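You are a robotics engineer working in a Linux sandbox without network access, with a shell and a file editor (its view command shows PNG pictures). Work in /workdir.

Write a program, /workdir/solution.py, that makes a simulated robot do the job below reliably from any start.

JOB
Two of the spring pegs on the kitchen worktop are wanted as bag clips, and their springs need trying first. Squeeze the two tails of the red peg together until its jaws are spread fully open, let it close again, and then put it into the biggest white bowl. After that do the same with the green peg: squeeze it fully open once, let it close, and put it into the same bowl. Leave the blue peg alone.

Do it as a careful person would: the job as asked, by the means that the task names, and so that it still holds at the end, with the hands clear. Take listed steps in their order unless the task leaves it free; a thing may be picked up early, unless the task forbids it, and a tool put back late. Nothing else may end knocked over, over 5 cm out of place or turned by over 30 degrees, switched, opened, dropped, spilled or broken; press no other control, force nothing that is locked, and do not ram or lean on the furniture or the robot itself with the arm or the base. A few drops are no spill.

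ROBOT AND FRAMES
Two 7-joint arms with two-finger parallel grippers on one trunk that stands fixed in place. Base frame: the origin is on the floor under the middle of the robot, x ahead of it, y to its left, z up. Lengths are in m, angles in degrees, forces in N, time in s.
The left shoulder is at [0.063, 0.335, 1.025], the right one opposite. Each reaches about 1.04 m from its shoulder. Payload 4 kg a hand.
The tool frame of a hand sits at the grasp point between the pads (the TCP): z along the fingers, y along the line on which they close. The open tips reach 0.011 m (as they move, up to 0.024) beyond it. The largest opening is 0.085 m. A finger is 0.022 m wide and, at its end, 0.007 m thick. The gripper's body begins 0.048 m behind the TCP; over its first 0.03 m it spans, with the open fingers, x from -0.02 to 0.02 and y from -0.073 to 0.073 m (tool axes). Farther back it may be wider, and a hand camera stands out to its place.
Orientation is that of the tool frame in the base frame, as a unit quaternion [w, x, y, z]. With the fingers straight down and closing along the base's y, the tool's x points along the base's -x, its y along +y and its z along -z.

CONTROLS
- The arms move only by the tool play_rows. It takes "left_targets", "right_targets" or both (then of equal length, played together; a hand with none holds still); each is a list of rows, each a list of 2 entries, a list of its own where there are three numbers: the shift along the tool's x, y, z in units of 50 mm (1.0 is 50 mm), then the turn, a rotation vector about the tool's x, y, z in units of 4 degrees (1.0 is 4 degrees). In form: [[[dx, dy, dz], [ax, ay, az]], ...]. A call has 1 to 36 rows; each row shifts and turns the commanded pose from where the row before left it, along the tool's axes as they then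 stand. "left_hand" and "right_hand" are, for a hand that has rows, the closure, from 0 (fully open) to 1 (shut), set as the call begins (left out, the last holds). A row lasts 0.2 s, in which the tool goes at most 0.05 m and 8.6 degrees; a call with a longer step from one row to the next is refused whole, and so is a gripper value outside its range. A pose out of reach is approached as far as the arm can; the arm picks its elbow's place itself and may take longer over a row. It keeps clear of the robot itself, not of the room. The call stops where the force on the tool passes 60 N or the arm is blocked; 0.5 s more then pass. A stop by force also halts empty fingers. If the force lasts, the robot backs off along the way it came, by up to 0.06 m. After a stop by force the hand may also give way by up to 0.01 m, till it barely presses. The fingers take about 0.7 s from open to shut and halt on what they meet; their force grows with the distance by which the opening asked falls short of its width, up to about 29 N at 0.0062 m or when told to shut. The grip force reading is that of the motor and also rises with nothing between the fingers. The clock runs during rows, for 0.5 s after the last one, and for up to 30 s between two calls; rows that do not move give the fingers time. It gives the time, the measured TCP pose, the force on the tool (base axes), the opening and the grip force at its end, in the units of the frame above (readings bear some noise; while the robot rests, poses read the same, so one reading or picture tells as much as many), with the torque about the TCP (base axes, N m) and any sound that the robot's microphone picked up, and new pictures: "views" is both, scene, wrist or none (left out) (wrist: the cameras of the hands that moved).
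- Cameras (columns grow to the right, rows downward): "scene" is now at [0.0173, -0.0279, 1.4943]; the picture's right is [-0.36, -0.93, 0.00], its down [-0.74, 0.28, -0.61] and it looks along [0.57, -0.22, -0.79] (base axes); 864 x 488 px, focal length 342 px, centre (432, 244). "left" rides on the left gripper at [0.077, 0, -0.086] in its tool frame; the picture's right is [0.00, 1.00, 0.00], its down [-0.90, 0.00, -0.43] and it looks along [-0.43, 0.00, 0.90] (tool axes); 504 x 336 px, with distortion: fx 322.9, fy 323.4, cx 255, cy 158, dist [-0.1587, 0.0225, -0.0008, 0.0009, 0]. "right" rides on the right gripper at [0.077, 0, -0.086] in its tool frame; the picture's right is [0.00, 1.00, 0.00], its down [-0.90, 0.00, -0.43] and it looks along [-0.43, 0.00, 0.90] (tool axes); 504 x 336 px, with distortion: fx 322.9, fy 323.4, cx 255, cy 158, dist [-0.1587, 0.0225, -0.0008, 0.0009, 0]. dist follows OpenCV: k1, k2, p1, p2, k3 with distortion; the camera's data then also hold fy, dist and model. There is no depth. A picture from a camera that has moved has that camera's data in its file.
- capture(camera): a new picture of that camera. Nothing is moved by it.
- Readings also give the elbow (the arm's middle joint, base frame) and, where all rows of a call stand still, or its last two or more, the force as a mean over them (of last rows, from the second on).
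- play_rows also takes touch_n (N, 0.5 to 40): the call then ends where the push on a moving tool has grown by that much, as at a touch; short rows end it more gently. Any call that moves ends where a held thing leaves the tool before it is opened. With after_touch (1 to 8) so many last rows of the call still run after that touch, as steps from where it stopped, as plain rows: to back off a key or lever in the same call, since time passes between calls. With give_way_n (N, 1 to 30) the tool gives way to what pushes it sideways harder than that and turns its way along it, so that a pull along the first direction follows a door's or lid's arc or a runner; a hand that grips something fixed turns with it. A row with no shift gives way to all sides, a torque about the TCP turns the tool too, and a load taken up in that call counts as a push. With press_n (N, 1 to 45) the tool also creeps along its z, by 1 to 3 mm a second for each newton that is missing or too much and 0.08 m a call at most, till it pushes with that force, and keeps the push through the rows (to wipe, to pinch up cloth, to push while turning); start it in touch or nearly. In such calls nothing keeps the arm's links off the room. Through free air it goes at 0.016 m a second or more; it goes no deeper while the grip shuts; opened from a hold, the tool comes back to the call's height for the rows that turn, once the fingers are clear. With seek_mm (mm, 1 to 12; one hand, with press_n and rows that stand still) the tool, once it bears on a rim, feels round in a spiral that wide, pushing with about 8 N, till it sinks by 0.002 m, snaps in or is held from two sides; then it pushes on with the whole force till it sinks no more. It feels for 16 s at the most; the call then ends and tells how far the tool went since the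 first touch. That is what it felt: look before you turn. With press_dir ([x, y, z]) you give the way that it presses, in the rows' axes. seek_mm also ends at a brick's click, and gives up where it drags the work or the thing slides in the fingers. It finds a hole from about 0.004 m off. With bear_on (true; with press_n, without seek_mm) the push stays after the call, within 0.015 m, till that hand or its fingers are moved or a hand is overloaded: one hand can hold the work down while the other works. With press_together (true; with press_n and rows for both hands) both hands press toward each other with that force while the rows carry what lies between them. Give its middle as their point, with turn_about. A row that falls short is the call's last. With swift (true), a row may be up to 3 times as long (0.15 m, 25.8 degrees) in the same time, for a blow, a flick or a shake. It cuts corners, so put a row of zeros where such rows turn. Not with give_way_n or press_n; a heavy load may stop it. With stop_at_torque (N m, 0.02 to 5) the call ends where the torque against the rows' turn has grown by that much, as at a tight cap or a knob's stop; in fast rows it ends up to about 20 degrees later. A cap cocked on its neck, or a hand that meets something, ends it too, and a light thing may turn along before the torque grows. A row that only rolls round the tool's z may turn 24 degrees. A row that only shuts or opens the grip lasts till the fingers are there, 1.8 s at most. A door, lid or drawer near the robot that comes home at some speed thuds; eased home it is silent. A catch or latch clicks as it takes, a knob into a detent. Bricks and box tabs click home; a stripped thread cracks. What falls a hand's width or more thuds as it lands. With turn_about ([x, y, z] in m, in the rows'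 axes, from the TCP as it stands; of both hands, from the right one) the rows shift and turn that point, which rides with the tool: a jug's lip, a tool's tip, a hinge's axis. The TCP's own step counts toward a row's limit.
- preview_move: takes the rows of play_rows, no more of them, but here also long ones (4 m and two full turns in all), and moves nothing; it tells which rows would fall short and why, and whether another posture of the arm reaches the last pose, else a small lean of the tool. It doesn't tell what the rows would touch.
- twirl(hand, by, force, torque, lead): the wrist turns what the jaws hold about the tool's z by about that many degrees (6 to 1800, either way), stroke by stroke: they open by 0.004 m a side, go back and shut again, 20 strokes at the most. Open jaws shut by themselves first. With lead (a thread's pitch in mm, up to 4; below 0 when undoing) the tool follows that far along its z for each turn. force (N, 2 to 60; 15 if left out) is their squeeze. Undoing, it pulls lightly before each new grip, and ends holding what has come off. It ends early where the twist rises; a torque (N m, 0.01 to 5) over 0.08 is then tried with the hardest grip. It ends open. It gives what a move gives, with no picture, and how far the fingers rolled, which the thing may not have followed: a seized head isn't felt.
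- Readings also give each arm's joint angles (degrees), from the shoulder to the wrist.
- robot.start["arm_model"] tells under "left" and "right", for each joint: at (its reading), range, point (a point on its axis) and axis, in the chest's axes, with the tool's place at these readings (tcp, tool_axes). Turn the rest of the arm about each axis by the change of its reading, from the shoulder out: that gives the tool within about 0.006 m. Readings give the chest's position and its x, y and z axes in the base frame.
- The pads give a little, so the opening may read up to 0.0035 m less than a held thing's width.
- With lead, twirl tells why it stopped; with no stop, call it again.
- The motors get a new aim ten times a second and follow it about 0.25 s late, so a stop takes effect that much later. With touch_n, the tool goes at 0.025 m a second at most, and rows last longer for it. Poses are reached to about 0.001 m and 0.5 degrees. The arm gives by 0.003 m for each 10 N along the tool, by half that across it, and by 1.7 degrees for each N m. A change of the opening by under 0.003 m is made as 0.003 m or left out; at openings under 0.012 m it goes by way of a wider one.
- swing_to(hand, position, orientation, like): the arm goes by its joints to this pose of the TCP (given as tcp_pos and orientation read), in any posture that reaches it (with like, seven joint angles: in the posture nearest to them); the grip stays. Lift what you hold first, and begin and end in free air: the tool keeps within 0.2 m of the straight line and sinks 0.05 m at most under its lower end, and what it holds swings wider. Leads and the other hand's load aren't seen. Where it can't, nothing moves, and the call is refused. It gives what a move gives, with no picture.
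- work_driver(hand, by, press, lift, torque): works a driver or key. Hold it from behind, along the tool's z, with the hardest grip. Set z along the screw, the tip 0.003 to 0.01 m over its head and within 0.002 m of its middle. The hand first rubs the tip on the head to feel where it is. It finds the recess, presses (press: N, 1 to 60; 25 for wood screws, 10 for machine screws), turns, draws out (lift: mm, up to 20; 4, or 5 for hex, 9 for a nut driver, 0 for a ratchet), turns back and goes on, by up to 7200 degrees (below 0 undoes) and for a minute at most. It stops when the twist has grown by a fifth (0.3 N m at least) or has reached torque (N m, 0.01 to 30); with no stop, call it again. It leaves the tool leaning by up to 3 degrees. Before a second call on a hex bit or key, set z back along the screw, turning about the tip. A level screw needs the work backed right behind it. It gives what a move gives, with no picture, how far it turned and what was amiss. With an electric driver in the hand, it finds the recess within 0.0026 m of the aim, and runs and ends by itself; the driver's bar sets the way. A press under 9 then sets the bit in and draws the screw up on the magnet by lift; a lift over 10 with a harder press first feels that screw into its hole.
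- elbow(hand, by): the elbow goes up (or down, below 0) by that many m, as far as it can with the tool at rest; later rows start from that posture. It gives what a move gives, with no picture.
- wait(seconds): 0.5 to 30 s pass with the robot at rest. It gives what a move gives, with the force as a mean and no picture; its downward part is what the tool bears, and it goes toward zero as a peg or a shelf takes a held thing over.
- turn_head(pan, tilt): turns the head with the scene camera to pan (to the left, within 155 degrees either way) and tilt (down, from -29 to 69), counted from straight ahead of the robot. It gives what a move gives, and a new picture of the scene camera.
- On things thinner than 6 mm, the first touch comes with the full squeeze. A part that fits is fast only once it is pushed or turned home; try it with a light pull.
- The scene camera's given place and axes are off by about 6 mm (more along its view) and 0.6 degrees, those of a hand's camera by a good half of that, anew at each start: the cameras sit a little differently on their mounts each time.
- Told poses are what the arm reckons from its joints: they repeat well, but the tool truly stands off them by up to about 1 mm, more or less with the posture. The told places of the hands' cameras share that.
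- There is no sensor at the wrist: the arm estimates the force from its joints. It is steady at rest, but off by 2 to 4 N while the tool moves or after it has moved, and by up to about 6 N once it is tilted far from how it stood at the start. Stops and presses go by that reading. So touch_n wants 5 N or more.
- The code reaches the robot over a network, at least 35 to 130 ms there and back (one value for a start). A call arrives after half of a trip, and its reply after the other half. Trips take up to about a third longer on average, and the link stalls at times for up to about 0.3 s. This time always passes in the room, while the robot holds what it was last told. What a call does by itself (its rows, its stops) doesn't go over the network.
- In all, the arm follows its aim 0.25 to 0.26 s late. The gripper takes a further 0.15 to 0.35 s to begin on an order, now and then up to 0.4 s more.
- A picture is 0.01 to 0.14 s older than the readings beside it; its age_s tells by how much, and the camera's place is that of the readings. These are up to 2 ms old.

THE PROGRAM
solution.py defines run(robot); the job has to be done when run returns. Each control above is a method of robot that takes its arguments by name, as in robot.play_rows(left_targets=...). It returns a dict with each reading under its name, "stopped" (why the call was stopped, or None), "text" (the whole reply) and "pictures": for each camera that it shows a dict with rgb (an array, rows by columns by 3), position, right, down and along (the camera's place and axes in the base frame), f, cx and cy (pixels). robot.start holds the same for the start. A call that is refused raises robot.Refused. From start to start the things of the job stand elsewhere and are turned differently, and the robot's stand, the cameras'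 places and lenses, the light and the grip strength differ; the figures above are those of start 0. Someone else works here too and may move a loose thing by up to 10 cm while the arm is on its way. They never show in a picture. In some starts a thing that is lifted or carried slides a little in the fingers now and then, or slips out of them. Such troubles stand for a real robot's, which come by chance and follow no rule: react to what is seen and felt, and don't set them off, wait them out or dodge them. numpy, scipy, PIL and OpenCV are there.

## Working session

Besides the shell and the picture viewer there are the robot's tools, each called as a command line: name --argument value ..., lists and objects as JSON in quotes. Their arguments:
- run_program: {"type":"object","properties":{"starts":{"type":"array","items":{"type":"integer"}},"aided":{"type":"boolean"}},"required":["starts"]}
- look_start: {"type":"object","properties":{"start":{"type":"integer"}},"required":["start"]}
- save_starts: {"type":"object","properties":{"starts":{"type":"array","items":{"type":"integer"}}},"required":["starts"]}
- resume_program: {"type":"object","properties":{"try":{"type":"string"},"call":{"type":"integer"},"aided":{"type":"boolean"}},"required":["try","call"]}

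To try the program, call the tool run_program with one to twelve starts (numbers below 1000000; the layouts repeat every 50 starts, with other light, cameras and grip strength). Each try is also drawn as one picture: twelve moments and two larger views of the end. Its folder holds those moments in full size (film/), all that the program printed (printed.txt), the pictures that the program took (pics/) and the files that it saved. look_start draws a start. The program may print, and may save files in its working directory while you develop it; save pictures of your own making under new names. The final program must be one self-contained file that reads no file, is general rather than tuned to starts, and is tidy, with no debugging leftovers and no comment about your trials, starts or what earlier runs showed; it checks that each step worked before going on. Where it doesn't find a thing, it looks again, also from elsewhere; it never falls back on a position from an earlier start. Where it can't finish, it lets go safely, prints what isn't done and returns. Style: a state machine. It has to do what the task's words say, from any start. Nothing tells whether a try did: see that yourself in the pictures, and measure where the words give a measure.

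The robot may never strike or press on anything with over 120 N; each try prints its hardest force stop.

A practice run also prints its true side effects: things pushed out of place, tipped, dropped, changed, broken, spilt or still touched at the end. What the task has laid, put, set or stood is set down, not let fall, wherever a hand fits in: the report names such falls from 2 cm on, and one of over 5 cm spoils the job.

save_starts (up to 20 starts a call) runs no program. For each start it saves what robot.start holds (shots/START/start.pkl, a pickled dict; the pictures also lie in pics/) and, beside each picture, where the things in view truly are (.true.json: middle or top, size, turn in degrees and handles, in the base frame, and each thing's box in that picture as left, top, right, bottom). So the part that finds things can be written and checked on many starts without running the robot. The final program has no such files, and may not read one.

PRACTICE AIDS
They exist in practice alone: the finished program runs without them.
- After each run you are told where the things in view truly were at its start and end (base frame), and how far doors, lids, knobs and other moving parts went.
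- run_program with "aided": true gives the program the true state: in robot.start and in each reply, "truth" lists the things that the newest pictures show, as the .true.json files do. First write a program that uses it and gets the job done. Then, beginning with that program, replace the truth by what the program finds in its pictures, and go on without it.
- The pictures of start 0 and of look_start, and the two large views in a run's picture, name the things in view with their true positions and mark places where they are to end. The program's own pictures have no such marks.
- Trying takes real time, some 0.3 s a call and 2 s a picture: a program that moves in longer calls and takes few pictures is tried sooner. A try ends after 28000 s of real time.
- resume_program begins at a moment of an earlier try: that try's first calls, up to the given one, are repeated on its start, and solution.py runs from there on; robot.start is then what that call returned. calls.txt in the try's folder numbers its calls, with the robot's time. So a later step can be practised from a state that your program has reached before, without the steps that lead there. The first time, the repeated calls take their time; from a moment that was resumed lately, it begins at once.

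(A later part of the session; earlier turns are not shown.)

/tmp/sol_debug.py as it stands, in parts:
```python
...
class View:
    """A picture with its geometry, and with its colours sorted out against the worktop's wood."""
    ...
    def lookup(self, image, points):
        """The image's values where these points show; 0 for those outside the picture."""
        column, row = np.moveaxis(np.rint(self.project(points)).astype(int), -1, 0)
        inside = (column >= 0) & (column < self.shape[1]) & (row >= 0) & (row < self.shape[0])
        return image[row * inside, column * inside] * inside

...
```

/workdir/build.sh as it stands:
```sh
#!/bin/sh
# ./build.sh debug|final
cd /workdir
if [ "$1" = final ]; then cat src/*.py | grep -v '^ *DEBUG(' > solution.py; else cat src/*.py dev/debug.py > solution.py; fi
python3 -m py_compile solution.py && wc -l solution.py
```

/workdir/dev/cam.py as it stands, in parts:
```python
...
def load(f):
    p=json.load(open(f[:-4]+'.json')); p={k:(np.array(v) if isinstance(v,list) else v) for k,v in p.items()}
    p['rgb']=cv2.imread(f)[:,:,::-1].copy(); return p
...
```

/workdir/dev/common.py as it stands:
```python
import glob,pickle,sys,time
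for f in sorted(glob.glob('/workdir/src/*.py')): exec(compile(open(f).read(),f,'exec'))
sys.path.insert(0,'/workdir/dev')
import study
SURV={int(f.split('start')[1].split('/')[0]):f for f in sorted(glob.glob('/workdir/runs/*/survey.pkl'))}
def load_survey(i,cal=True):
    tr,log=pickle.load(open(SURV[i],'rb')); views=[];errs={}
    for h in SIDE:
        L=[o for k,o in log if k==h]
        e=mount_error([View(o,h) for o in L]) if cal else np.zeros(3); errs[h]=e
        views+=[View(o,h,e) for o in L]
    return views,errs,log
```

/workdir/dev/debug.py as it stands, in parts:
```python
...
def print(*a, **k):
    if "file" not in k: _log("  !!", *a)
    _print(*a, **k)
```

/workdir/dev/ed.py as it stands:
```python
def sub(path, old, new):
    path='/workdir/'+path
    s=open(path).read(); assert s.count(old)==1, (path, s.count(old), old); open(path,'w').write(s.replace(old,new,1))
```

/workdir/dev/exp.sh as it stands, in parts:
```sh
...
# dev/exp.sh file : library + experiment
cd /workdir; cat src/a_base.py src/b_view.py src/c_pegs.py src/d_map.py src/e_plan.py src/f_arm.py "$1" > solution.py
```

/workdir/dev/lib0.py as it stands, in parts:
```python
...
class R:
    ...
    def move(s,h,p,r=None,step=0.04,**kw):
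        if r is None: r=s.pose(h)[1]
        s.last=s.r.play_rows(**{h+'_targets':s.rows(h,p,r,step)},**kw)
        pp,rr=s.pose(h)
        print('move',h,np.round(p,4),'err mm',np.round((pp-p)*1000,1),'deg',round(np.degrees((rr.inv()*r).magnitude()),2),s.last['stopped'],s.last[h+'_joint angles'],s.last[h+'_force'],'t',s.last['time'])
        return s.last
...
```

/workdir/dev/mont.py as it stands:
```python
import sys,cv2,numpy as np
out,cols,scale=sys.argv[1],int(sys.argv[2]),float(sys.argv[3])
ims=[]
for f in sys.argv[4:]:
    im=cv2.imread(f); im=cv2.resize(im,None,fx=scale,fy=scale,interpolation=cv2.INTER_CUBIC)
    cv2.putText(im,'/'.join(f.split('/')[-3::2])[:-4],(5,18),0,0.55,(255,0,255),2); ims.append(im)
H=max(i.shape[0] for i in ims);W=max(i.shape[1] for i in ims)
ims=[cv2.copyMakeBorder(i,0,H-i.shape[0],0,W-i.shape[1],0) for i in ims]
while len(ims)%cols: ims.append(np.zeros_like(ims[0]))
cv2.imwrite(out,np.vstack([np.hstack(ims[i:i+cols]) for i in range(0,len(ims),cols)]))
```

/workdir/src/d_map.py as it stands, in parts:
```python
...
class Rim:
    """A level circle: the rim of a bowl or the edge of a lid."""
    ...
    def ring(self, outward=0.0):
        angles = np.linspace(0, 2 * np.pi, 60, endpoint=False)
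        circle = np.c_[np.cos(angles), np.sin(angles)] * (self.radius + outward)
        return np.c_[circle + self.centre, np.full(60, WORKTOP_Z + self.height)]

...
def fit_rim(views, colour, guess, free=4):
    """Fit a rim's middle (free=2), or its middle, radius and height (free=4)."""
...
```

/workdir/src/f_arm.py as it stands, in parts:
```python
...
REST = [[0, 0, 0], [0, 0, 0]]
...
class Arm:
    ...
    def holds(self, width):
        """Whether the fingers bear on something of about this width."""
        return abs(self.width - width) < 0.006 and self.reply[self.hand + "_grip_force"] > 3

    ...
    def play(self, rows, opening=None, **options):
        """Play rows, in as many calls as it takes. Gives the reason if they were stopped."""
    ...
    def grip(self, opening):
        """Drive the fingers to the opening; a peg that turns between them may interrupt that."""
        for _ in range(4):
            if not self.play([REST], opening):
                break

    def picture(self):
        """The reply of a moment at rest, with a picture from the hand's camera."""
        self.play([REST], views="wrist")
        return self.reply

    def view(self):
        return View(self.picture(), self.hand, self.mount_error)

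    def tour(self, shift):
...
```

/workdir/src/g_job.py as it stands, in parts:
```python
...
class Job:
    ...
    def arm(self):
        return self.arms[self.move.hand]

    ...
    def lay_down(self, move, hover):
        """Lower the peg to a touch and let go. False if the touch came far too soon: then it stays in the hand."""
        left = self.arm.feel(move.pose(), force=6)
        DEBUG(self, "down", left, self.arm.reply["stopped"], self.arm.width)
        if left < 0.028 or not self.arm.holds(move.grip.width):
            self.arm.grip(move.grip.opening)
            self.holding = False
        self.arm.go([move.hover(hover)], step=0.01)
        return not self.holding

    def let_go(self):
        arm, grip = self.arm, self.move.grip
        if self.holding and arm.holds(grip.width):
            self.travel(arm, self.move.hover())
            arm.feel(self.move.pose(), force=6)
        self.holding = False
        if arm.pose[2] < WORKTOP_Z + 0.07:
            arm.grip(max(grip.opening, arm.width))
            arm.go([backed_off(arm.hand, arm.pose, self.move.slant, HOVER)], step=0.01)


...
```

View /tmp/m.png

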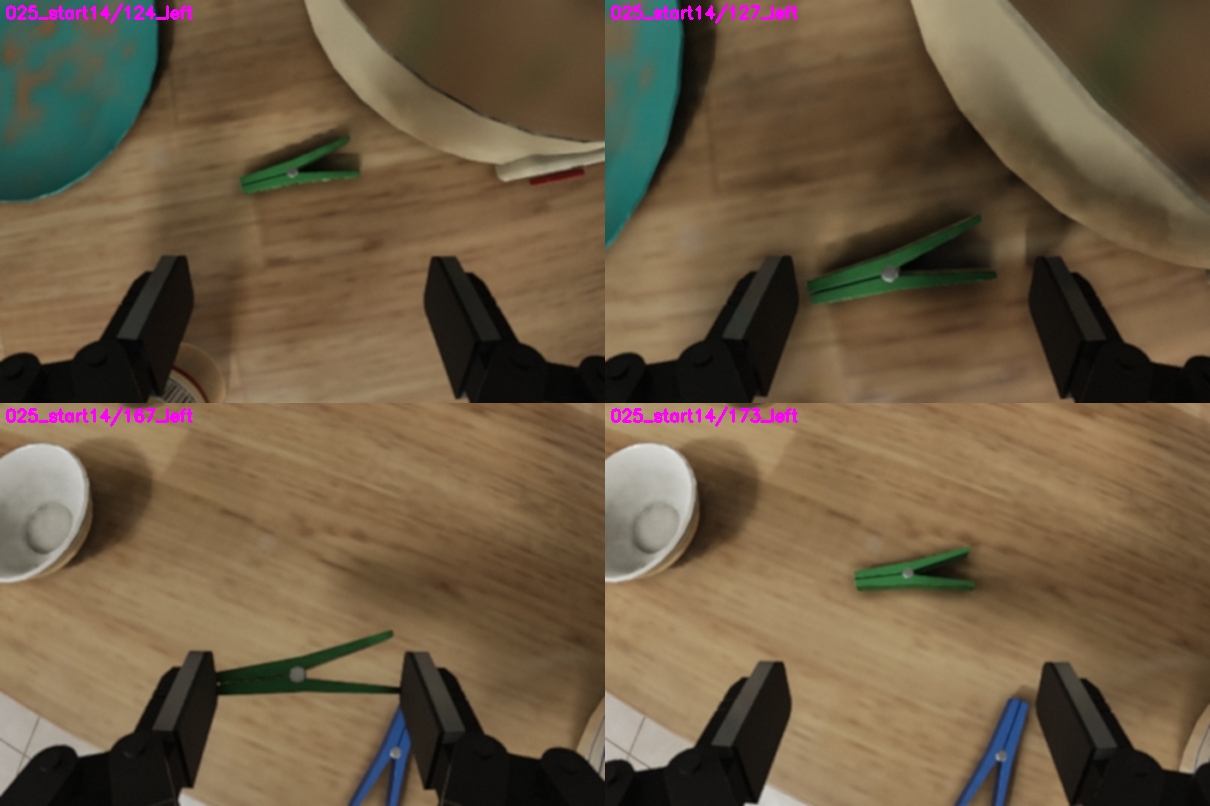

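```bash
cd /workdir && python3 - <<'E'
exec(open('/workdir/dev/ed.py').read())
sub('src/f_arm.py','''    def picture(self):
        """The reply of a moment at rest, with a picture from the hand's camera."""
        self.play([REST], views="wrist")
        return self.reply

    def view(self):
        return View(self.picture(), self.hand, self.mount_error)
''','''    def release(self, opening):
        """Open the fingers. If they are shut on nothing they stay so, and shove nothing that lies beside them."""
        if self.width > 0.003:
            self.grip(max(opening, self.width))

    def view(self):
        """A view from the hand's camera, taken at rest."""
        self.play([REST], views="wrist")
        return View(self.reply, self.hand, self.mount_error)
''')
sub('src/g_job.py','''        if left < 0.028 or not self.arm.holds(move.grip.width):
            self.arm.grip(move.grip.opening)
            self.holding = False
''','''        slipped = not self.arm.holds(move.grip.width)
        if slipped:
            print(f"Trouble: the {self.colour} peg slipped out of the fingers on the way down")
        if slipped or left < 0.028:
            self.arm.release(move.grip.opening)
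            self.holding = False
''')
sub('src/g_job.py','''            arm.grip(max(grip.opening, arm.width))
''','''            arm.release(grip.opening)
''')
E
grep -n 'picture()' src/*.py dev/debug.py; ./build.sh debug
```

```text
1353 solution.py
```

run_program --starts '[20,27,28,29,30,31,32]'

```text
start 20: the program ran to its end; ended at 169 s after 82 calls; force stops 0; side effects: none; picture: runs/026_start20/film.png
truly, at the start (base frame, m): first peg lever middle [0.686, 0.154, 0.915], turned to -0.0 degrees (shut 0.0, open 24.0); clothes peg middle [0.689, 0.164, 0.915], turned -5.0 degrees; noodle bowl middle [0.605, -0.124, 0.946], turned 106.0 degrees; fifth peg lever middle [0.492, 0.164, 0.915], turned to -0.0 degrees (shut 0.0, open 24.0); clothes peg middle [0.499, 0.157, 0.915], turned -127.0 degrees; clothes peg middle [0.539, 0.014, 0.915], turned 180.0 degrees; fourth peg lever middle [0.541, 0.025, 0.915], turned to -0.0 degrees (shut 0.0, open 24.0); dipping dish middle [0.58, 0.25, 0.927], turned 180.0 degrees; dipping sauce bottle lid middle [0.7, 0.25, 1.073], turned -90.0 degrees; dish sponge middle [0.545, 0.4, 0.925]
truly, at the end (base frame, m): first peg lever middle [0.595, -0.126, 0.919], turned to -0.0 degrees (shut 0.0, open 24.0); clothes peg middle [0.604, -0.122, 0.919], turned -57.0 degrees; noodle bowl middle [0.605, -0.124, 0.946], turned 106.0 degrees; fifth peg lever middle [0.602, -0.121, 0.93], turned to -0.0 degrees (shut 0.0, open 24.0); clothes peg middle [0.608, -0.13, 0.93], turned -140.0 degrees; dish sponge middle [0.545, 0.4, 0.925]; green scouring sponge middle [0.545, 0.58, 0.922]; mango cube middle [0.613, -0.398, 0.925], turned -176.0 degrees; mango cube middle [0.612, -0.363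, 0.925], turned -171.0 degrees; mango plate middle [0.63, -0.38, 0.919], turned 171.0 degrees; dipping dish middle [0.58, 0.25, 0.927], turned 180.0 degrees; mango cube middle [0.649, -0.399, 0.925], turned 180.0 degrees; mango cube middle [0.65, -0.362, 0.925], turned -169.0 degrees; dipping sauce bottle lid middle [0.7, 0.25, 1.073], turned -90.0 degrees; dipping sauce bottle middle [0.7, 0.25, 0.994], turned -90.0 degrees
truly, parts that move: first peg lever turns from 0 (shut) to 24 (open) degrees: -0 at the start, -0 to 24 on the way, -0 at the end; fifth peg lever turns from 0 (shut) to 24 (open) degrees: -0 at the start, -0 to 24 on the way, -0 at the end; fourth peg lever turns from 0 (shut) to 24 (open) degrees: -0 at the start, -0 to -0 on the way, -0 at the end; steamer switch slides from 0 (shut) to 2 (open) mm: -0 at the start, -0 to -0 on the way, -0 at the end; blender speed dial turns from 0 (shut) to 120 (open) degrees: 0 at the start, 0 to 0 on the way, 0 at the end; blender drive turns from 0 (shut) to 180 (open) degrees: -0 at the start, -0 to -0 on the way, -0 at the end; left cupboard door turns from 0 (shut) to 94 (open) degrees: 0 at the start, 0 to 0 on the way, 0 at the end
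Trouble: the red peg slipped out of the fingers on the way down

start 27: the program ran to its end; ended at 232 s after 114 calls; force stops 0; side effects: none; picture: runs/026_start27/film.png
truly, at the start (base frame, m): first peg lever middle [0.51, 0.1, 0.915], turned to -0.0 degrees (shut 0.0, open 24.0); clothes peg middle [0.499, 0.102, 0.915], turned 87.0 degrees; noodle bowl middle [0.626, -0.167, 0.946], turned -89.0 degrees; fifth peg lever middle [0.716, 0.026, 0.915], turned to -0.0 degrees (shut 0.0, open 24.0); clothes peg middle [0.727, 0.025, 0.915], turned -83.0 degrees; clothes peg middle [0.539, 0.014, 0.915], turned 180.0 degrees; fourth peg lever middle [0.541, 0.025, 0.915], turned to -0.0 degrees (shut 0.0, open 24.0); dipping dish middle [0.58, 0.25, 0.927], turned 180.0 degrees; dipping sauce bottle lid middle [0.7, 0.25, 1.073], turned -90.0 degrees; dish sponge middle [0.545, 0.4, 0.925]; dipping sauce bottle middle [0.7, 0.25, 0.994], turned -90.0 degrees; mango cube middle [0.612, -0.363, 0.925], turned -171.0 degrees; mango cube middle [0.613, -0.398, 0.925], turned -176.0 degrees
truly, at the end (base frame, m): first peg lever middle [0.62, -0.181, 0.919], turned to -0.0 degrees (shut 0.0, open 24.0); clothes peg middle [0.626, -0.172, 0.919], turned -22.0 degrees; noodle bowl middle [0.626, -0.167, 0.946], turned -89.0 degrees; fifth peg lever middle [0.638, -0.156, 0.927], turned to -0.0 degrees (shut 0.0, open 24.0); clothes peg middle [0.647, -0.154, 0.921], turned -59.0 degrees; dish sponge middle [0.545, 0.4, 0.925]; green scouring sponge middle [0.545, 0.58, 0.922]; mango cube middle [0.613, -0.398, 0.925], turned -176.0 degrees; mango cube middle [0.612, -0.363, 0.925], turned -171.0 degrees; mango plate middle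 [0.63, -0.38, 0.919], turned 171.0 degrees; dipping dish middle [0.58, 0.25, 0.927], turned 180.0 degrees; mango cube middle [0.649, -0.399, 0.925], turned 180.0 degrees; mango cube middle [0.65, -0.362, 0.925], turned -169.0 degrees; dipping sauce bottle lid middle [0.7, 0.25, 1.073], turned -90.0 degrees; dipping sauce bottle middle [0.7, 0.25, 0.994], turned -90.0 degrees
truly, parts that move: first peg lever turns from 0 (shut) to 24 (open) degrees: -0 at the start, -0 to 24 on the way, -0 at the end; fifth peg lever turns from 0 (shut) to 24 (open) degrees: -0 at the start, -0 to 24 on the way, -0 at the end; fourth peg lever turns from 0 (shut) to 24 (open) degrees: -0 at the start, -0 to -0 on the way, -0 at the end; steamer switch slides from 0 (shut) to 2 (open) mm: -0 at the start, -0 to -0 on the way, -0 at the end; blender speed dial turns from 0 (shut) to 120 (open) degrees: 0 at the start, 0 to 0 on the way, 0 at the end; blender drive turns from 0 (shut) to 180 (open) degrees: -0 at the start, -0 to -0 on the way, -0 at the end
Trouble: the red peg is not between the fingers
Trouble: the green peg slipped out of the fingers on the way down

start 28: the program ran to its end; ended at 289 s after 144 calls; force stops 0; side effects: none; picture: runs/026_start28/film.png
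truly, at the start (base frame, m): first peg lever middle [0.62, 0.039, 0.915], turned to -0.0 degrees (shut 0.0, open 24.0); clothes peg middle [0.611, 0.032, 0.915], turned 138.0 degrees; noodle bowl middle [0.594, -0.186, 0.946], turned -159.0 degrees; fifth peg lever middle [0.623, 0.11, 0.915], turned to -0.0 degrees (shut 0.0, open 24.0); clothes peg middle [0.63, 0.102, 0.915], turned -130.0 degrees; dipping dish middle [0.58, 0.2, 0.927], turned 180.0 degrees; fourth peg lever middle [0.541, -0.025, 0.915], turned to -0.0 degrees (shut 0.0, open 24.0); clothes peg middle [0.539, -0.036, 0.915], turned 180.0 degrees; dish sponge middle [0.545, 0.35, 0.925]; dipping sauce bottle middle [0.7, 0.2, 0.994], turned -90.0 degrees
truly, at the end (base frame, m): first peg lever middle [0.598, -0.182, 0.919], turned to -0.0 degrees (shut 0.0, open 24.0); clothes peg middle [0.59, -0.189, 0.919], turned -62.0 degrees; noodle bowl middle [0.594, -0.186, 0.946], turned -159.0 degrees; fifth peg lever middle [0.594, -0.181, 0.93], turned to -0.0 degrees (shut 0.0, open 24.0); clothes peg middle [0.592, -0.191, 0.93], turned 180.0 degrees; dish sponge middle [0.545, 0.35, 0.925]; green scouring sponge middle [0.545, 0.53, 0.922]; mango cube middle [0.612, -0.413, 0.925], turned -171.0 degrees; mango cube middle [0.613, -0.448, 0.925], turned -176.0 degrees; mango plate middle [0.63, -0.43, 0.919], turned 171.0 degrees; mango cube middle [0.649, -0.449, 0.925], turned 180.0 degrees; mango cube middle [0.65, -0.412, 0.925], turned -169.0 degrees; dipping dish middle [0.58, 0.2, 0.927], turned 180.0 degrees; dipping sauce bottle lid middle [0.7, 0.2, 1.073], turned -90.0 degrees
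truly, parts that move: first peg lever turns from 0 (shut) to 24 (open) degrees: -0 at the start, -0 to 24 on the way, -0 at the end; fifth peg lever turns from 0 (shut) to 24 (open) degrees: -0 at the start, -0 to 24 on the way, -0 at the end; fourth peg lever turns from 0 (shut) to 24 (open) degrees: -0 at the start, -0 to -0 on the way, -0 at the end; steamer switch slides from 0 (shut) to 2 (open) mm: -0 at the start, -0 to -0 on the way, -0 at the end; blender speed dial turns from 0 (shut) to 120 (open) degrees: 0 at the start, 0 to 0 on the way, 0 at the end; blender drive turns from 0 (shut) to 180 (open) degrees: -0 at the start, -0 to -0 on the way, -0 at the end
Trouble: the left arm was stopped: stopped in row 9 (left hand): the held thing left the tool; the commanded pose is now the measured one
Trouble: the red peg is no longer in the hand
Trouble: the right arm was stopped: stopped in row 1 (right hand): the held thing left the tool; the commanded pose is now the measured one

start 29: the program ran to its end; ended at 172 s after 83 calls; force stops 0; side effects: none; picture: runs/026_start29/film.png
truly, at the start (base frame, m): first peg lever middle [0.64, 0.091, 0.915], turned to -0.0 degrees (shut 0.0, open 24.0); clothes peg middle [0.642, 0.08, 0.915], turned -162.0 degrees; noodle bowl middle [0.645, -0.132, 0.946], turned 175.0 degrees; fifth peg lever middle [0.751, 0.164, 0.915], turned to -0.0 degrees (shut 0.0, open 24.0); clothes peg middle [0.76, 0.161, 0.915], turned -100.0 degrees; clothes peg middle [0.589, 0.014, 0.915], turned 180.0 degrees; fourth peg lever middle [0.591, 0.025, 0.915], turned to -0.0 degrees (shut 0.0, open 24.0); dipping dish middle [0.63, 0.25, 0.927], turned 180.0 degrees; dipping sauce bottle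 lid middle [0.75, 0.25, 1.073], turned -90.0 degrees; dish sponge middle [0.595, 0.4, 0.925]
truly, at the end (base frame, m): first peg lever middle [0.653, -0.126, 0.919], turned to -0.0 degrees (shut 0.0, open 24.0); clothes peg middle [0.648, -0.135, 0.919], turned 160.0 degrees; noodle bowl middle [0.645, -0.132, 0.946], turned 175.0 degrees; fifth peg lever middle [0.641, -0.129, 0.93], turned to -0.0 degrees (shut 0.0, open 24.0); clothes peg middle [0.642, -0.139, 0.93], turned -161.0 degrees; dish sponge middle [0.595, 0.4, 0.925]; green scouring sponge middle [0.595, 0.58, 0.922]; mango cube middle [0.663, -0.399, 0.925], turned -176.0 degrees; mango cube middle [0.662, -0.364, 0.925], turned -171.0 degrees; dipping dish middle [0.63, 0.25, 0.927], turned 180.0 degrees; mango plate middle [0.68, -0.38, 0.919], turned 171.0 degrees; mango cube middle [0.699, -0.399, 0.925], turned 180.0 degrees; mango cube middle [0.7, -0.362, 0.925], turned -169.0 degrees
truly, parts that move: first peg lever turns from 0 (shut) to 24 (open) degrees: -0 at the start, -0 to 24 on the way, -0 at the end; fifth peg lever turns from 0 (shut) to 24 (open) degrees: -0 at the start, -0 to 24 on the way, -0 at the end; fourth peg lever turns from 0 (shut) to 24 (open) degrees: -0 at the start, -0 to -0 on the way, -0 at the end; steamer switch slides from 0 (shut) to 2 (open) mm: -0 at the start, -0 to -0 on the way, -0 at the end; blender speed dial turns from 0 (shut) to 120 (open) degrees: 0 at the start, 0 to 0 on the way, 0 at the end; blender drive turns from 0 (shut) to 180 (open) degrees: -0 at the start, -0 to -0 on the way, -0 at the end

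start 30: the program ran to its end; ended at 227 s after 114 calls; force stops 0; side effects: none; picture: runs/026_start30/film.png
truly, at the start (base frame, m): first peg lever middle [0.812, 0.2, 0.915], turned to -0.0 degrees (shut 0.0, open 24.0); clothes peg middle [0.817, 0.19, 0.915], turned -145.0 degrees; noodle bowl middle [0.58, -0.117, 0.946], turned -26.0 degrees; fifth peg lever middle [0.514, 0.313, 0.915], turned to -0.0 degrees (shut 0.0, open 24.0); clothes peg middle [0.503, 0.313, 0.915], turned 98.0 degrees; dish sponge middle [0.545, 0.4, 0.925]; dipping dish middle [0.58, 0.25, 0.927], turned 180.0 degrees; dipping sauce bottle lid middle [0.7, 0.25, 1.073], turned -90.0 degrees; clothes peg middle [0.539, 0.014, 0.915], turned 180.0 degrees; fourth peg lever middle [0.541, 0.025, 0.915], turned to -0.0 degrees (shut 0.0, open 24.0); green scouring sponge middle [0.545, 0.58, 0.922]; dipping sauce bottle middle [0.7, 0.25, 0.994], turned -90.0 degrees; dirty rice bowl middle [0.77, 0.428, 0.938], turned 166.0 degrees
truly, at the end (base frame, m): first peg lever middle [0.581, -0.112, 0.919], turned to -0.0 degrees (shut 0.0, open 24.0); clothes peg middle [0.582, -0.122, 0.919], turned -161.0 degrees; noodle bowl middle [0.58, -0.117, 0.946], turned -26.0 degrees; fifth peg lever middle [0.584, -0.12, 0.93], turned to -0.0 degrees (shut 0.0, open 24.0); clothes peg middle [0.574, -0.116, 0.93], turned 80.0 degrees; dish sponge middle [0.545, 0.4, 0.925]; green scouring sponge middle [0.545, 0.58, 0.922]; mango cube middle [0.613, -0.398, 0.925], turned -176.0 degrees; mango cube middle [0.612, -0.363, 0.925], turned -171.0 degrees; mango plate middle [0.63, -0.38, 0.919], turned 171.0 degrees; dipping dish middle [0.58, 0.25, 0.927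], turned 180.0 degrees; mango cube middle [0.649, -0.399, 0.925], turned 180.0 degrees; mango cube middle [0.65, -0.362, 0.925], turned -169.0 degrees; dipping sauce bottle lid middle [0.7, 0.25, 1.073], turned -90.0 degrees; dipping sauce bottle middle [0.7, 0.25, 0.994], turned -90.0 degrees
truly, parts that move: first peg lever turns from 0 (shut) to 24 (open) degrees: -0 at the start, -0 to 24 on the way, -0 at the end; fifth peg lever turns from 0 (shut) to 24 (open) degrees: -0 at the start, -0 to 24 on the way, -0 at the end; fourth peg lever turns from 0 (shut) to 24 (open) degrees: -0 at the start, -0 to -0 on the way, -0 at the end; steamer switch slides from 0 (shut) to 2 (open) mm: -0 at the start, -0 to -0 on the way, -0 at the end; blender speed dial turns from 0 (shut) to 120 (open) degrees: 0 at the start, 0 to 0 on the way, 0 at the end; blender drive turns from 0 (shut) to 180 (open) degrees: -0 at the start, -0 to -0 on the way, -0 at the end

start 31: the program ran to its end; ended at 318 s after 153 calls; force stops 0; side effects: none; picture: runs/026_start31/film.png
truly, at the start (base frame, m): first peg lever middle [0.812, 0.219, 0.915], turned to -0.0 degrees (shut 0.0, open 24.0); clothes peg middle [0.817, 0.228, 0.915], turned -21.0 degrees; noodle bowl middle [0.584, -0.099, 0.946], turned 10.0 degrees; fifth peg lever middle [0.625, 0.173, 0.915], turned to -0.0 degrees (shut 0.0, open 24.0); clothes peg middle [0.616, 0.168, 0.915], turned 129.0 degrees; dipping dish middle [0.58, 0.3, 0.927], turned 180.0 degrees; dipping sauce bottle lid middle [0.7, 0.3, 1.073], turned -90.0 degrees; clothes peg middle [0.539, 0.064, 0.915], turned 180.0 degrees; fourth peg lever middle [0.541, 0.075, 0.915], turned to -0.0 degrees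 (shut 0.0, open 24.0); dish sponge middle [0.545, 0.45, 0.925]; dipping sauce bottle middle [0.7, 0.3, 0.994], turned -90.0 degrees; mango cube middle [0.612, -0.313, 0.925], turned -171.0 degrees; mango cube middle [0.65, -0.312, 0.925], turned -169.0 degrees; mango cube middle [0.613, -0.348, 0.925], turned -176.0 degrees; mango plate middle [0.63, -0.33, 0.919], turned 171.0 degrees
truly, at the end (base frame, m): first peg lever middle [0.581, -0.1, 0.919], turned to -0.0 degrees (shut 0.0, open 24.0); clothes peg middle [0.591, -0.096, 0.919], turned -60.0 degrees; noodle bowl middle [0.584, -0.099, 0.946], turned 10.0 degrees; fifth peg lever middle [0.587, -0.103, 0.93], turned to -0.0 degrees (shut 0.0, open 24.0); clothes peg middle [0.579, -0.096, 0.93], turned 60.0 degrees; dish sponge middle [0.545, 0.45, 0.925]; dipping dish middle [0.58, 0.3, 0.927], turned 180.0 degrees; green scouring sponge middle [0.545, 0.63, 0.922]; mango cube middle [0.613, -0.348, 0.925], turned -176.0 degrees; dipping sauce bottle lid middle [0.7, 0.3, 1.073], turned -90.0 degrees; mango cube middle [0.612, -0.313, 0.925], turned -171.0 degrees; mango plate middle [0.63, -0.33, 0.919], turned 171.0 degrees; mango cube middle [0.649, -0.349, 0.925], turned 180.0 degrees; mango cube middle [0.65, -0.312, 0.925], turned -169.0 degrees; dipping sauce bottle middle [0.7, 0.3, 0.994], turned -90.0 degrees
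truly, parts that move: first peg lever turns from 0 (shut) to 24 (open) degrees: -0 at the start, -0 to 24 on the way, -0 at the end; fifth peg lever turns from 0 (shut) to 24 (open) degrees: -0 at the start, -0 to 24 on the way, -0 at the end; fourth peg lever turns from 0 (shut) to 24 (open) degrees: -0 at the start, -0 to -0 on the way, -0 at the end; steamer switch slides from 0 (shut) to 2 (open) mm: -0 at the start, -0 to -0 on the way, -0 at the end; blender speed dial turns from 0 (shut) to 120 (open) degrees: 0 at the start, 0 to 0 on the way, 0 at the end; blender drive turns from 0 (shut) to 180 (open) degrees: -0 at the start, -0 to -0 on the way, -0 at the end
Trouble: the fingers did not get hold of the red peg
Trouble: the fingers met something on the way down

start 32: the program ran to its end; ended at 240 s after 124 calls; force stops 0; side effects: none; picture: runs/026_start32/film.png
truly, at the start (base frame, m): first peg lever middle [0.689, 0.112, 0.915], turned to -0.0 degrees (shut 0.0, open 24.0); clothes peg middle [0.682, 0.12, 0.915], turned 49.0 degrees; noodle bowl middle [0.593, -0.058, 0.946], turned -99.0 degrees; fifth peg lever middle [0.584, 0.112, 0.915], turned to -0.0 degrees (shut 0.0, open 24.0); clothes peg middle [0.593, 0.116, 0.915], turned -57.0 degrees; clothes peg middle [0.539, 0.064, 0.915], turned 180.0 degrees; fourth peg lever middle [0.541, 0.075, 0.915], turned to -0.0 degrees (shut 0.0, open 24.0); dipping dish middle [0.58, 0.3, 0.927], turned 180.0 degrees; mango cube middle [0.612, -0.313, 0.925], turned -171.0 degrees; dipping sauce bottle lid middle [0.7, 0.3, 1.073], turned -90.0 degrees; mango cube middle [0.613, -0.348, 0.925], turned -176.0 degrees; mango cube middle [0.65, -0.312, 0.925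], turned -169.0 degrees; mango plate middle [0.63, -0.33, 0.919], turned 171.0 degrees; dish sponge middle [0.545, 0.45, 0.925]
truly, at the end (base frame, m): first peg lever middle [0.597, -0.055, 0.919], turned to -0.0 degrees (shut 0.0, open 24.0); clothes peg middle [0.591, -0.064, 0.919], turned 158.0 degrees; noodle bowl middle [0.592, -0.063, 0.946], turned -103.0 degrees; fifth peg lever middle [0.593, -0.063, 0.93], turned to -0.0 degrees (shut 0.0, open 24.0); clothes peg middle [0.591, -0.053, 0.93], turned 19.0 degrees; dish sponge middle [0.545, 0.45, 0.925]; dipping dish middle [0.58, 0.3, 0.927], turned 180.0 degrees; green scouring sponge middle [0.545, 0.63, 0.922]; mango cube middle [0.613, -0.348, 0.925], turned -176.0 degrees; dipping sauce bottle lid middle [0.7, 0.3, 1.073], turned -90.0 degrees; mango cube middle [0.612, -0.313, 0.925], turned -171.0 degrees; mango plate middle [0.63, -0.33, 0.919], turned 171.0 degrees; mango cube middle [0.649, -0.349, 0.925], turned 180.0 degrees; mango cube middle [0.65, -0.312, 0.925], turned -169.0 degrees; dipping sauce bottle middle [0.7, 0.3, 0.994], turned -90.0 degrees
truly, parts that move: first peg lever turns from 0 (shut) to 24 (open) degrees: -0 at the start, -0 to 24 on the way, -0 at the end; fifth peg lever turns from 0 (shut) to 24 (open) degrees: -0 at the start, -0 to 24 on the way, -0 at the end; fourth peg lever turns from 0 (shut) to 24 (open) degrees: -0 at the start, -0 to -0 on the way, -0 at the end; steamer switch slides from 0 (shut) to 2 (open) mm: -0 at the start, -0 to -0 on the way, -0 at the end; blender speed dial turns from 0 (shut) to 120 (open) degrees: 0 at the start, 0 to 0 on the way, 0 at the end; blender drive turns from 0 (shut) to 180 (open) degrees: -0 at the start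, -0 to -0 on the way, -0 at the end
Trouble: the red peg is not between the fingers
```

```bash
cd /workdir && python3 dev/brief.py runs/026_start{27,28,30,31,32}; grep -n 'room\|look\|  down\|_bowl' runs/026_start32/log.txt | cut -c1-150
```

```text
=== runs/026_start27 
[14s SURVEY] 
 squeeze l a32 t-180 p0 r0 cl34.4 @0.50,0.10,87 d0 b#2(0.91,0.7) SQ(9.6,22.1,v0.88) 
 put_in_bowl r a-11 t0 p0 r0 cl33.8 @0.50,0.10,87 d1 b#6(0.00,0.0) !! the red peg is not between the fingers 
[90s SURVEY] 
 put_in_bowl r a-11 t0 p0 r0 cl33.8 @0.56,0.10,92 d0 b#8(0.92,0.3) g14.5 down r a-11 t0 p0 r0 cl8.5 d1 
 squeeze r a32 t-180 p45 r0 cl9.3 @0.72,0.03,-82 d1 b#12(0.87,1.2) SQ(9.3,21.5,v0.86) 
 put_in_bowl l a-11 t0 p25 r6 cl8.8 @0.72,0.03,-83 d1 b#16(0.86,0.9) g12.8 down l a-11 t0 p15 r0 cl6.9 d12!LEFT !! the green peg slipped out of the fingers on the way down
=== runs/026_start28 
[14s SURVEY] 
 put_aside l a-11 t-180 p0 r0 cl27.4 @0.62,0.03,138 d0 b#2(0.83,0.5) g14.3 !! the left arm was stopped: row 9 (left hand): the held thing left the tool 
[67s SURVEY] 
 squeeze l a32 t-180 p30 r0 cl7.9 @0.60,0.05,148 d0 b#4(0.92,0.3) SQ(9.7,21.3,v0.90) 
 put_in_bowl r a-11 t-180 p0 r0 cl8.8 @0.60,0.05,149 d0 b#8(0.87,0.4) g14.3 !! the red peg is no longer in the hand 
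[153s SURVEY] !! the right arm was stopped: row 1 (right hand): the held thing left the tool 
[153s SURVEY] 
 put_in_bowl l a-11 t0 p10 r0 cl33.7 @0.67,0.04,-34 d1 b#10(0.88,0.9) g14.3 down l a-11 t0 p10 r0 cl7.5 d1 
 squeeze r a32 t-180 p0 r0 cl19.8 @0.63,0.11,-130 d1 b#14(0.89,0.6) SQ(10.0,19.8,v0.85) 
 put_in_bowl r a-11 t-180 p25 r0 cl19.3 @0.63,0.11,-130 d1 b#18(0.89,0.9) g14.0 down r a-11 t-180 p25 r0 cl11.0 d8!
=== runs/026_start30 
[14s SURVEY] 
 squeeze l a32 t-180 p45 r-6 cl11.5 @0.81,0.20,-144 d1 b#2(0.93,1.4) SQ(8.4,17.8,v0.79) 
 put_aside l a-11 t160 p40 r0 cl10.5 @0.82,0.20,-145 d1 b#6(0.90,0.3) g14.0 aside l a-11 t180 p40 r0 cl25.5 @0.62,0.09,160 d1 
 put_in_bowl l a-11 t-180 p5 r0 cl33.9 @0.62,0.09,161 d1 b#10(0.87,0.7) g14.0 down l a-11 t-180 p5 r0 cl9.0 d1 
 put_aside l a-11 t-180 p10 r0 cl19.7 @0.51,0.31,99 d0 b#14(0.87,0.6) g14.0 aside l a-11 t-180 p10 r0 cl34.0 @0.62,0.09,160 d1 
 squeeze l a32 t-180 p0 r0 cl34.4 @0.62,0.09,159 d1 b#18(0.86,0.6) SQ(9.9,20.1,v0.86) 
 put_in_bowl l a-11 t-180 p5 r0 cl33.9 @0.62,0.09,159 d1 b#22(0.83,1.7) g14.4 down l a-11 t-180 p5 r0 cl8.4 d9!
=== runs/026_start31 
[14s SURVEY] 
 put_aside l a-20 t20 p20 r0 cl13.7 @0.81,0.22,-21 d1 b#2(0.89,0.3) g0.0 !! the fingers did not get hold of the red peg 
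[71s SURVEY] 
 put_aside l a-20 t30 p30 r0 cl7.0 @0.84,0.23,-24 d8! !! the fingers met something on the way down 
[131s SURVEY] 
 put_aside l a-11 t0 p10 r-6 cl12.3 @0.79,0.22,12 d1 b#5(0.89,0.8) g14.5 aside l a-11 t0 p10 r0 cl34.0 @0.65,0.07,-40 d2 
 squeeze l a32 t0 p0 r0 cl22.2 @0.65,0.07,-39 d1 b#9(0.86,0.2) SQ(9.9,18.2,v0.40) 
 put_in_bowl l a-11 t0 p0 r0 cl33.8 @0.65,0.07,-39 d1 b#13(0.87,0.2) g13.9 down l a-11 t0 p0 r0 cl7.2 d1 
 squeeze l a32 t-180 p0 r0 cl34.4 @0.62,0.17,129 d0 b#17(0.86,0.6) SQ(9.9,19.5,v0.84) 
 put_in_bowl l a-11 t-180 p0 r0 cl33.8 @0.62,0.17,130 d1 b#21(0.85,1.0) g14.5 down l a-11 t-180 p0 r0 cl9.0 d7!
=== runs/026_start32 
[13s SURVEY] 
 squeeze l a32 t-180 p-5 r0 cl20.8 @0.69,0.12,50 d0 b#2(0.00,0.0) !! the red peg is not between the fingers 
[62s SURVEY] 
 squeeze l a32 t-180 p0 r0 cl18.4 @0.65,0.03,90 d0 b#4(0.62,1.2) SQ(9.9,-12.8,v0.45) aside l a32 t-180 p0 r0 cl32.0 @0.65,0.18,160 d1 
 put_in_bowl l a-11 t-180 p0 r0 cl29.4 @0.65,0.18,160 d1 b#9(0.86,1.1) g14.4 down l a-11 t-180 p0 r0 cl8.5 d1 
 squeeze r a32 t-180 p0 r0 cl10.6 @0.58,0.12,-55 
 squeeze r a32 t-180 p0 r0 cl7.3 @0.59,0.11,-57 d2 b#14(0.89,1.1) SQ(9.7,22.8,v0.91) 
 put_in_bowl l a-11 t0 p0 r0 cl23.8 @0.59,0.11,-56 d0 b#18(0.83,0.6) g14.0 down l a-11 t0 p0 r0 cl8.5 d8!
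3:  room True ([0.5927, -0.0583], 0.0864, 0.068) {'red': '(0.6854,0.1157) yaw 49.5 spr 0.0 fit 7.73', 'green': '(0.5871,0.1149) yaw -56.6 spr 0.0 fit 
9:  look ok=True surprise=0 bowl [ 0.5927 -0.0583] 0.93 red (0.6849,0.1140) yaw 49.1 spr 0.0 fit 0.96 joints [-155.3, -54.8, -144.7, 27.0, -24.8, 97.2
11:  down 0.0005 None
17:  room True ([0.5925, -0.058], 0.086, 0.0679) {'red': '(0.6519,0.0298) yaw 89.9 spr 0.0 fit 6.06', 'green': '(0.5882,0.1144) yaw -57.2 spr 0.0 fit 
23:  look ok=True surprise=0 bowl [ 0.5925 -0.058 ] 0.92 red (0.6519,0.0281) yaw 89.3 spr 0.0 fit 0.93 joints [-151.5, -55.0, -148.8, 25.4, -25.9, 102
25:  down 0.0003 None
33:  look ok=True surprise=0 bowl [ 0.5925 -0.058 ] 0.92 red None joints [-148.2, -44.8, -129.6, 55.0, -32.6, 92.4, 27.9]
34:  down 0.0009 None 0.0099
35:  look ok=True surprise=0 bowl [ 0.5925 -0.058 ] 0.92 red (0.6492,0.1845) yaw 160.4 spr 0.0 fit 0.94 joints [-148.3, -44.6, -129.6, 55.3, -33.0, 92
37:  put_in_bowl: left a-11 t-180 p0 r0 o27 slant1.0 cl29.4 worth10.5 (0.6492,0.1845) yaw 160.4 spr 0.0 fit 0.94 [0.66, 0.181, 0.935, -0.0, -0.0, -19.
40:  look ok=True surprise=0 bowl [ 0.5925 -0.058 ] 0.92 red (0.6482,0.1842) yaw 160.2 spr 0.0 fit 0.90 joints [-154.3, -50.9, -133.3, 39.6, -34.5, 98
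42:  down 0.0009 None
47:147s put_in_bowl red
48:  down: left a-11 t-180 p0 r0 o31 slant1.0 cl8.5 worth10.7 (0.5958,-0.0592) yaw 160.0 spr 0.0 fit 1.00 [0.606, -0.063, 0.942, -0.0, -0.0, -20.0]
50:  look ok=True surprise=0 bowl [ 0.5925 -0.058 ] 0.92 red None joints [-137.7, -53.8, -134.3, 24.9, -38.9, 100.3, -4.3]
51:  down 0.0011 None 0.0144
52:163s check_bowl red
53:  look ok=True surprise=0 bowl [ 0.5925 -0.058 ] 0.92 red None joints [-137.2, -53.8, -133.2, 25.6, -39.5, 100.2, -3.8]
59:  look ok=True surprise=0 bowl [ 0.5925 -0.058 ] 0.92 green (0.5875,0.1149) yaw -56.7 spr 0.0 fit 0.90 joints [-138.2, -54.5, -151.3, 26.4, -25.0, 
64:  look ok=True surprise=0 bowl [ 0.5925 -0.058 ] 0.92 green (0.5873,0.1147) yaw -56.5 spr 0.0 fit 0.91 joints [-138.2, -54.5, -150.6, 26.7, -24.8, 
66:  down 0.0015 None
72:  look ok=True surprise=0 bowl [ 0.5925 -0.058 ] 0.92 green (0.5872,0.1140) yaw -56.5 spr 0.0 fit 0.90 joints [-137.9, -55.1, -147.5, 25.9, -27.7, 
74:  put_in_bowl: left a-11 t0 p0 r0 o27 slant1.0 cl23.8 worth10.5 (0.5872,0.1140) yaw -56.5 spr 0.0 fit 0.90 [0.581, 0.123, 0.935, -0.0, -0.0, -56.50
78:  look ok=True surprise=0 bowl [ 0.5925 -0.058 ] 0.92 green (0.5857,0.1160) yaw -55.7 spr 0.0 fit 0.89 joints [-137.9, -42.8, -127.6, 59.9, -32.9, 
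80:  down 0.0002 None
85:217s put_in_bowl green
86:  down: left a-11 t0 p0 r0 o31 slant1.0 cl8.5 worth10.7 (0.5892,-0.0592) yaw 20.0 spr 0.0 fit 1.00 [0.579, -0.063, 0.942, 0.0, -0.0, 20.0]
88:  look ok=True surprise=6 bowl [ 0.5925 -0.058 ] 0.92 green None joints [-135.9, -56.3, -121.9, 21.2, -49.8, 108.6, -45.1]
89:  down 0.0083 stopped in row 4 (left hand): the force on the tool changed  0.014
90:233s check_bowl green
91:  look ok=True surprise=5 bowl [ 0.5925 -0.058 ] 0.92 green None joints [-135.3, -56.7, -119.1, 21.3, -51.7, 109.0, -45.2]
```

```bash
cd /workdir && cat > dev/t16.py <<'E'
exec(open('/workdir/dev/common.py').read())
for f in sorted(glob.glob(sys.argv[1]+'/look*.pkl')):
    reply,hand,err,col,pegs,bowl,H,W=pickle.load(open(f,'rb')); v=View(reply,hand,err); b=Rim(**bowl)
    vis=v.lookup(v.unhidden,b.ring()).mean()
    if vis>0.15: r=fit_rim([v],'white',b,free=2); print(f[-10:],round(reply['time']),hand,round(vis,2),r.centre.round(4),round(r.fit,2))
E
python3 dev/t16.py runs/026_start32; grep -A12 '^19[0-9]s choose\|^20[0-9]s choose' runs/026_start32/log.txt | cut -c1-220 | grep -v look; grep -A3 '^217s' runs/026_start32/log.txt | cut -c1-200; P=runs/026_start31/pics; Q=runs/026_start32/pics; ls $P/*.png | sed -n '18,20p;33,36p' | xargs -n1 basename | tr '\n' ' ';  ls $Q/*.png | sed -n '33,37p' | xargs -n1 basename | tr '\n' ' '; grep 'room\|put_aside:' runs/026_start31/log.txt | cut -c1-170; python3 dev/mont.py /tmp/m.png 3 1.0 $(ls $P/*.png | sed -n '18,19p;34p') $(ls $Q/*.png | sed -n '34,36p')
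```

```text
look03.pkl 106 left 0.25 [ 0.5865 -0.0561] 0.51
look10.pkl 152 left 0.6 [ 0.5904 -0.0617] 0.83
look11.pkl 164 left 0.67 [ 0.5891 -0.0617] 0.8
look19.pkl 222 left 0.52 [ 0.5915 -0.0642] 0.71
look20.pkl 234 left 0.57 [ 0.5911 -0.0643] 0.66
193s choose green
  put_in_bowl: left a-11 t0 p0 r0 o27 slant1.0 cl23.8 worth10.5 (0.5872,0.1140) yaw -56.5 spr 0.0 fit 0.90 [0.581, 0.123, 0.935, -0.0, -0.0, -56.508]
193s approach green
  route [[0.36, -0.44, 1.2, 10.0, -0.0, -0.0]]
  route [[0.58, 0.12, 1.02, -0.0, -0.0, -57.0]]
206s reach_down green
  down 0.0002 None
  between#18 w 0.0267 f 0.0 spr 0.0 fit 0.83 vis 1.00 shift 0.6
213s pick_up green
  gripped 0.014 30.8
214s lift green
217s put_in_bowl green
217s put_in_bowl green
  down: left a-11 t0 p0 r0 o31 slant1.0 cl8.5 worth10.7 (0.5892,-0.0592) yaw 20.0 spr 0.0 fit 1.00 [0.579, -0.063, 0.942, 0.0, -0.0, 20.0]
  route [[0.58, -0.06, 1.05, 2.0, -1.0, 20.0]]
  look ok=True surprise=6 bowl [ 0.5925 -0.058 ] 0.92 green None joints [-135.9, -56.3, -121.9, 21.2, -49.8, 108.6, -45.1]
031_left.png 035_left.png 045_left.png 063_right.png 070_left.png 080_left.png 081_left.png 060_right.png 067_left.png 071_left.png 073_left.png 079_left.png   room True ([0.5837, -0.0986], 0.0858, 0.0692) {'red': '(0.8106,0.2238) yaw -20.9 spr 0.0 fit 7.62', 'green': '(0.6211,0.1697) yaw 128.9 spr 0.0 fit 5.51', 'blue': '(0.5
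  put_aside: left a-20 t20 p20 r0 o27 slant0.5 cl13.7 worth-0.2 (0.8106,0.2238) yaw -20.9 spr 0.0 fit 7.62 [0.787, 0.228, 0.937, 19.998, -0.312, -0.894]
  room True ([0.5843, -0.0982], 0.0852, 0.0687) {'red': '(0.8407,0.2336) yaw -23.8 spr 0.0 fit 4.95', 'green': '(0.6208,0.1707) yaw 129.5 spr 0.0 fit 4.91', 'blue': '(0.5
  put_aside: left a-20 t30 p30 r0 o31 slant1.0 cl7.0 worth-9.3 (0.8407,0.2336) yaw -23.8 spr 0.0 fit 4.95 [0.816, 0.237, 0.937, 29.827, 3.22, 6.161]
  room True ([0.5839, -0.0981], 0.0856, 0.069) {'red': '(0.7908,0.2200) yaw 11.7 spr 0.0 fit 8.22', 'green': '(0.6216,0.1708) yaw 129.1 spr 0.0 fit 6.19', 'blue': '(0.540
  put_aside: left a-11 t0 p10 r-6 o23 slant0.5 cl12.3 worth3.2 (0.7908,0.2200) yaw 11.7 spr 0.0 fit 8.22 [0.777, 0.219, 0.938, 11.014, -3.785, 12.217]
```

View /tmp/m.png

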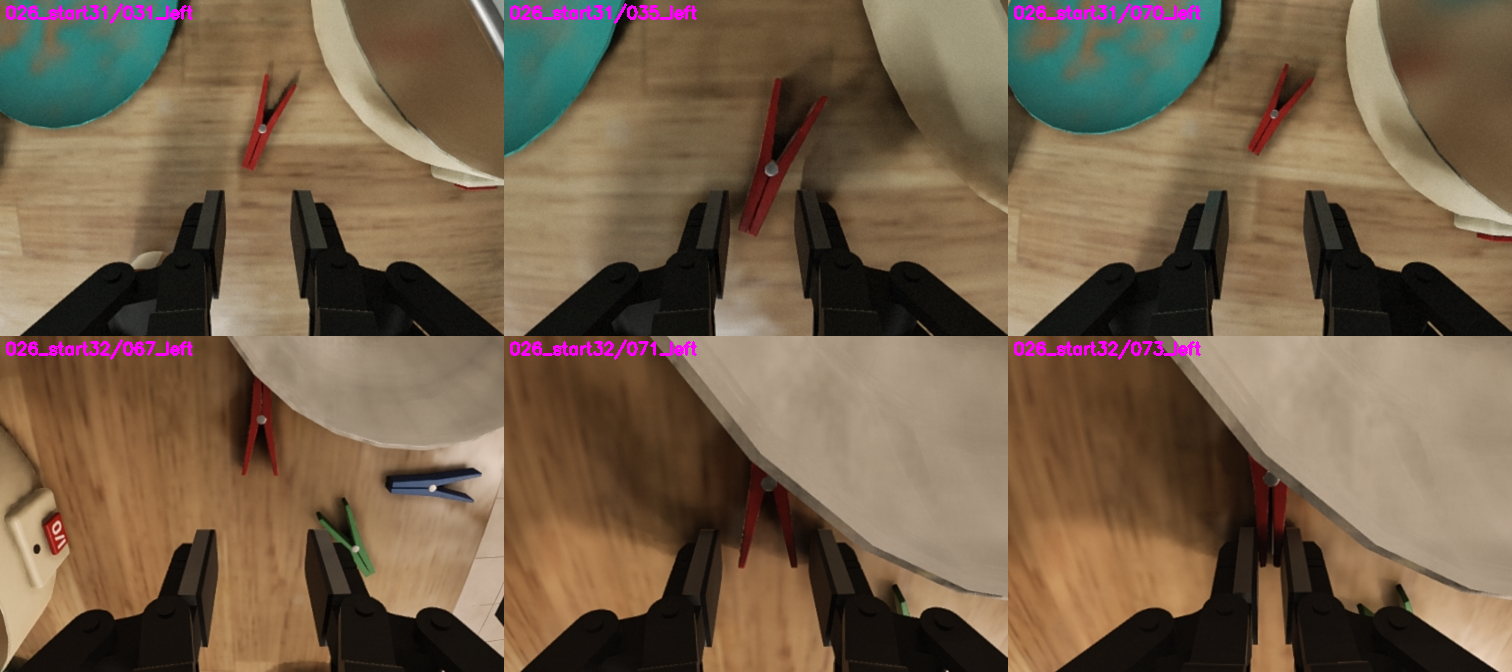

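```bash
cd /workdir && python3 dev/brief.py $(ls -d runs/0{14,15,16,17,18,19,20,21,22,24,25,26}_* 2>/dev/null | while read d; do [ -f $d/log.txt ] && echo $d; done) | grep -E '^ (put_aside|roll_over)' | sed -E 's/ @[^ ]+//; s/aside [lr] a[^!]*$//; s/b#[0-9]+//' | sort -k3,3 -k4,4 | cut -c1-110
```

```text
 put_
 put_
 put_
 put_
 put_
 put_
 put_
 put_
 put_
 put_
 put_
 put_
 put_
 put_
 put_
 put_
 put_
 put_
 put_
 put_
 put_
 put_
 put_
 put_
 put_aside l a-11 t-160 p10 r0 cl12.4 LOOK(True,49) d1 (0.81,1.7) g14.0 aside l a-11 t-180 p10 r0 cl34.0 @0.62
 put_aside l a-11 t-180 p0 r0 cl27.4 d0 (0.83,0.5) g14.3 !! the left arm was stopped: row 9 (left hand): the h
 put_aside l a-20 t0 p0 r0 cl21.7 d1 (0.76,2.4) g12.2 aside l a-20 t0 p0 r0 cl34.0 @0.61,0.04,20 d37!LEFT 
 put_aside r a-20 t10 p60 r0 cl10.9 d1 (0.89,1.3) g11.2 aside r a-20 t0 p60 r0 cl14.9 @0.70,-0.00,-20 !! the r
 put_aside l a-20 t20 p20 r0 cl13.7 d1 (0.89,0.3) g0.0 !! the fingers did not get hold of the red peg 
 put_aside l a-20 t30 p30 r0 cl7.0 d8! !! the fingers met something on the way down 
 put_aside r a4 t-105 p40 r0 cl16.8 d2 (0.87,0.3) g63.7 aside r a4 t-90 p40 r0 cl29.9 @0.67,0.04,160 !! the ri
 put_aside l a4 t-90 p40 r0 cl28.9 d1 (0.89,0.7) g48.2 !! the fingers did not get hold of the green peg 
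 roll_over r a4 t-90 p10 r0 cl38.3 BACK d0 (0.98,0.6) g60.8 !! no free place for the peg 
 roll_over r a4 t-90 p10 r0 cl38.3 BACK d0 (0.98,1.2) g60.8 !! no free place for the peg 
 roll_over r a4 t-90 p10 r0 cl38.3 BACK d1 (0.98,0.7) g60.8 !! no free place for the peg 
 roll_over r a4 t-90 p10 r0 cl38.3 BACK d1 (0.98,1.0) g60.8 !! no free place for the peg 
 roll_over r a4 t-90 p10 r0 cl38.3 BACK d1 (0.98,1.0) g60.8 !! no free place for the peg 
 roll_over r a4 t-90 p10 r0 cl38.3 BACK d1 (0.98,1.1) g60.8 !! no free place for the peg 
 roll_over r a4 t-90 p10 r0 cl38.3 BACK d1 (0.98,1.3) g60.8 !! no free place for the peg 
 roll_over r a4 t-90 p10 r0 cl38.3 BACK d2 (0.98,1.0) g60.8 !! no free place for the peg 
 put_aside l a4 t75 p30 r0 cl0.3 d1 (0.83,1.8) g48.8 !! the fingers did not get hold of the green peg 
 roll_over l a4 t90 p0 r0 cl27.3 BACK d0 (0.96,1.1) g62.9 
 roll_over l a4 t90 p0 r0 cl38.5 BACK d1 (0.98,0.5) g62.7 
 roll_over r a4 t90 p-10 r0 cl10.3 BACK d0 (0.92,1.8) g60.8 
```

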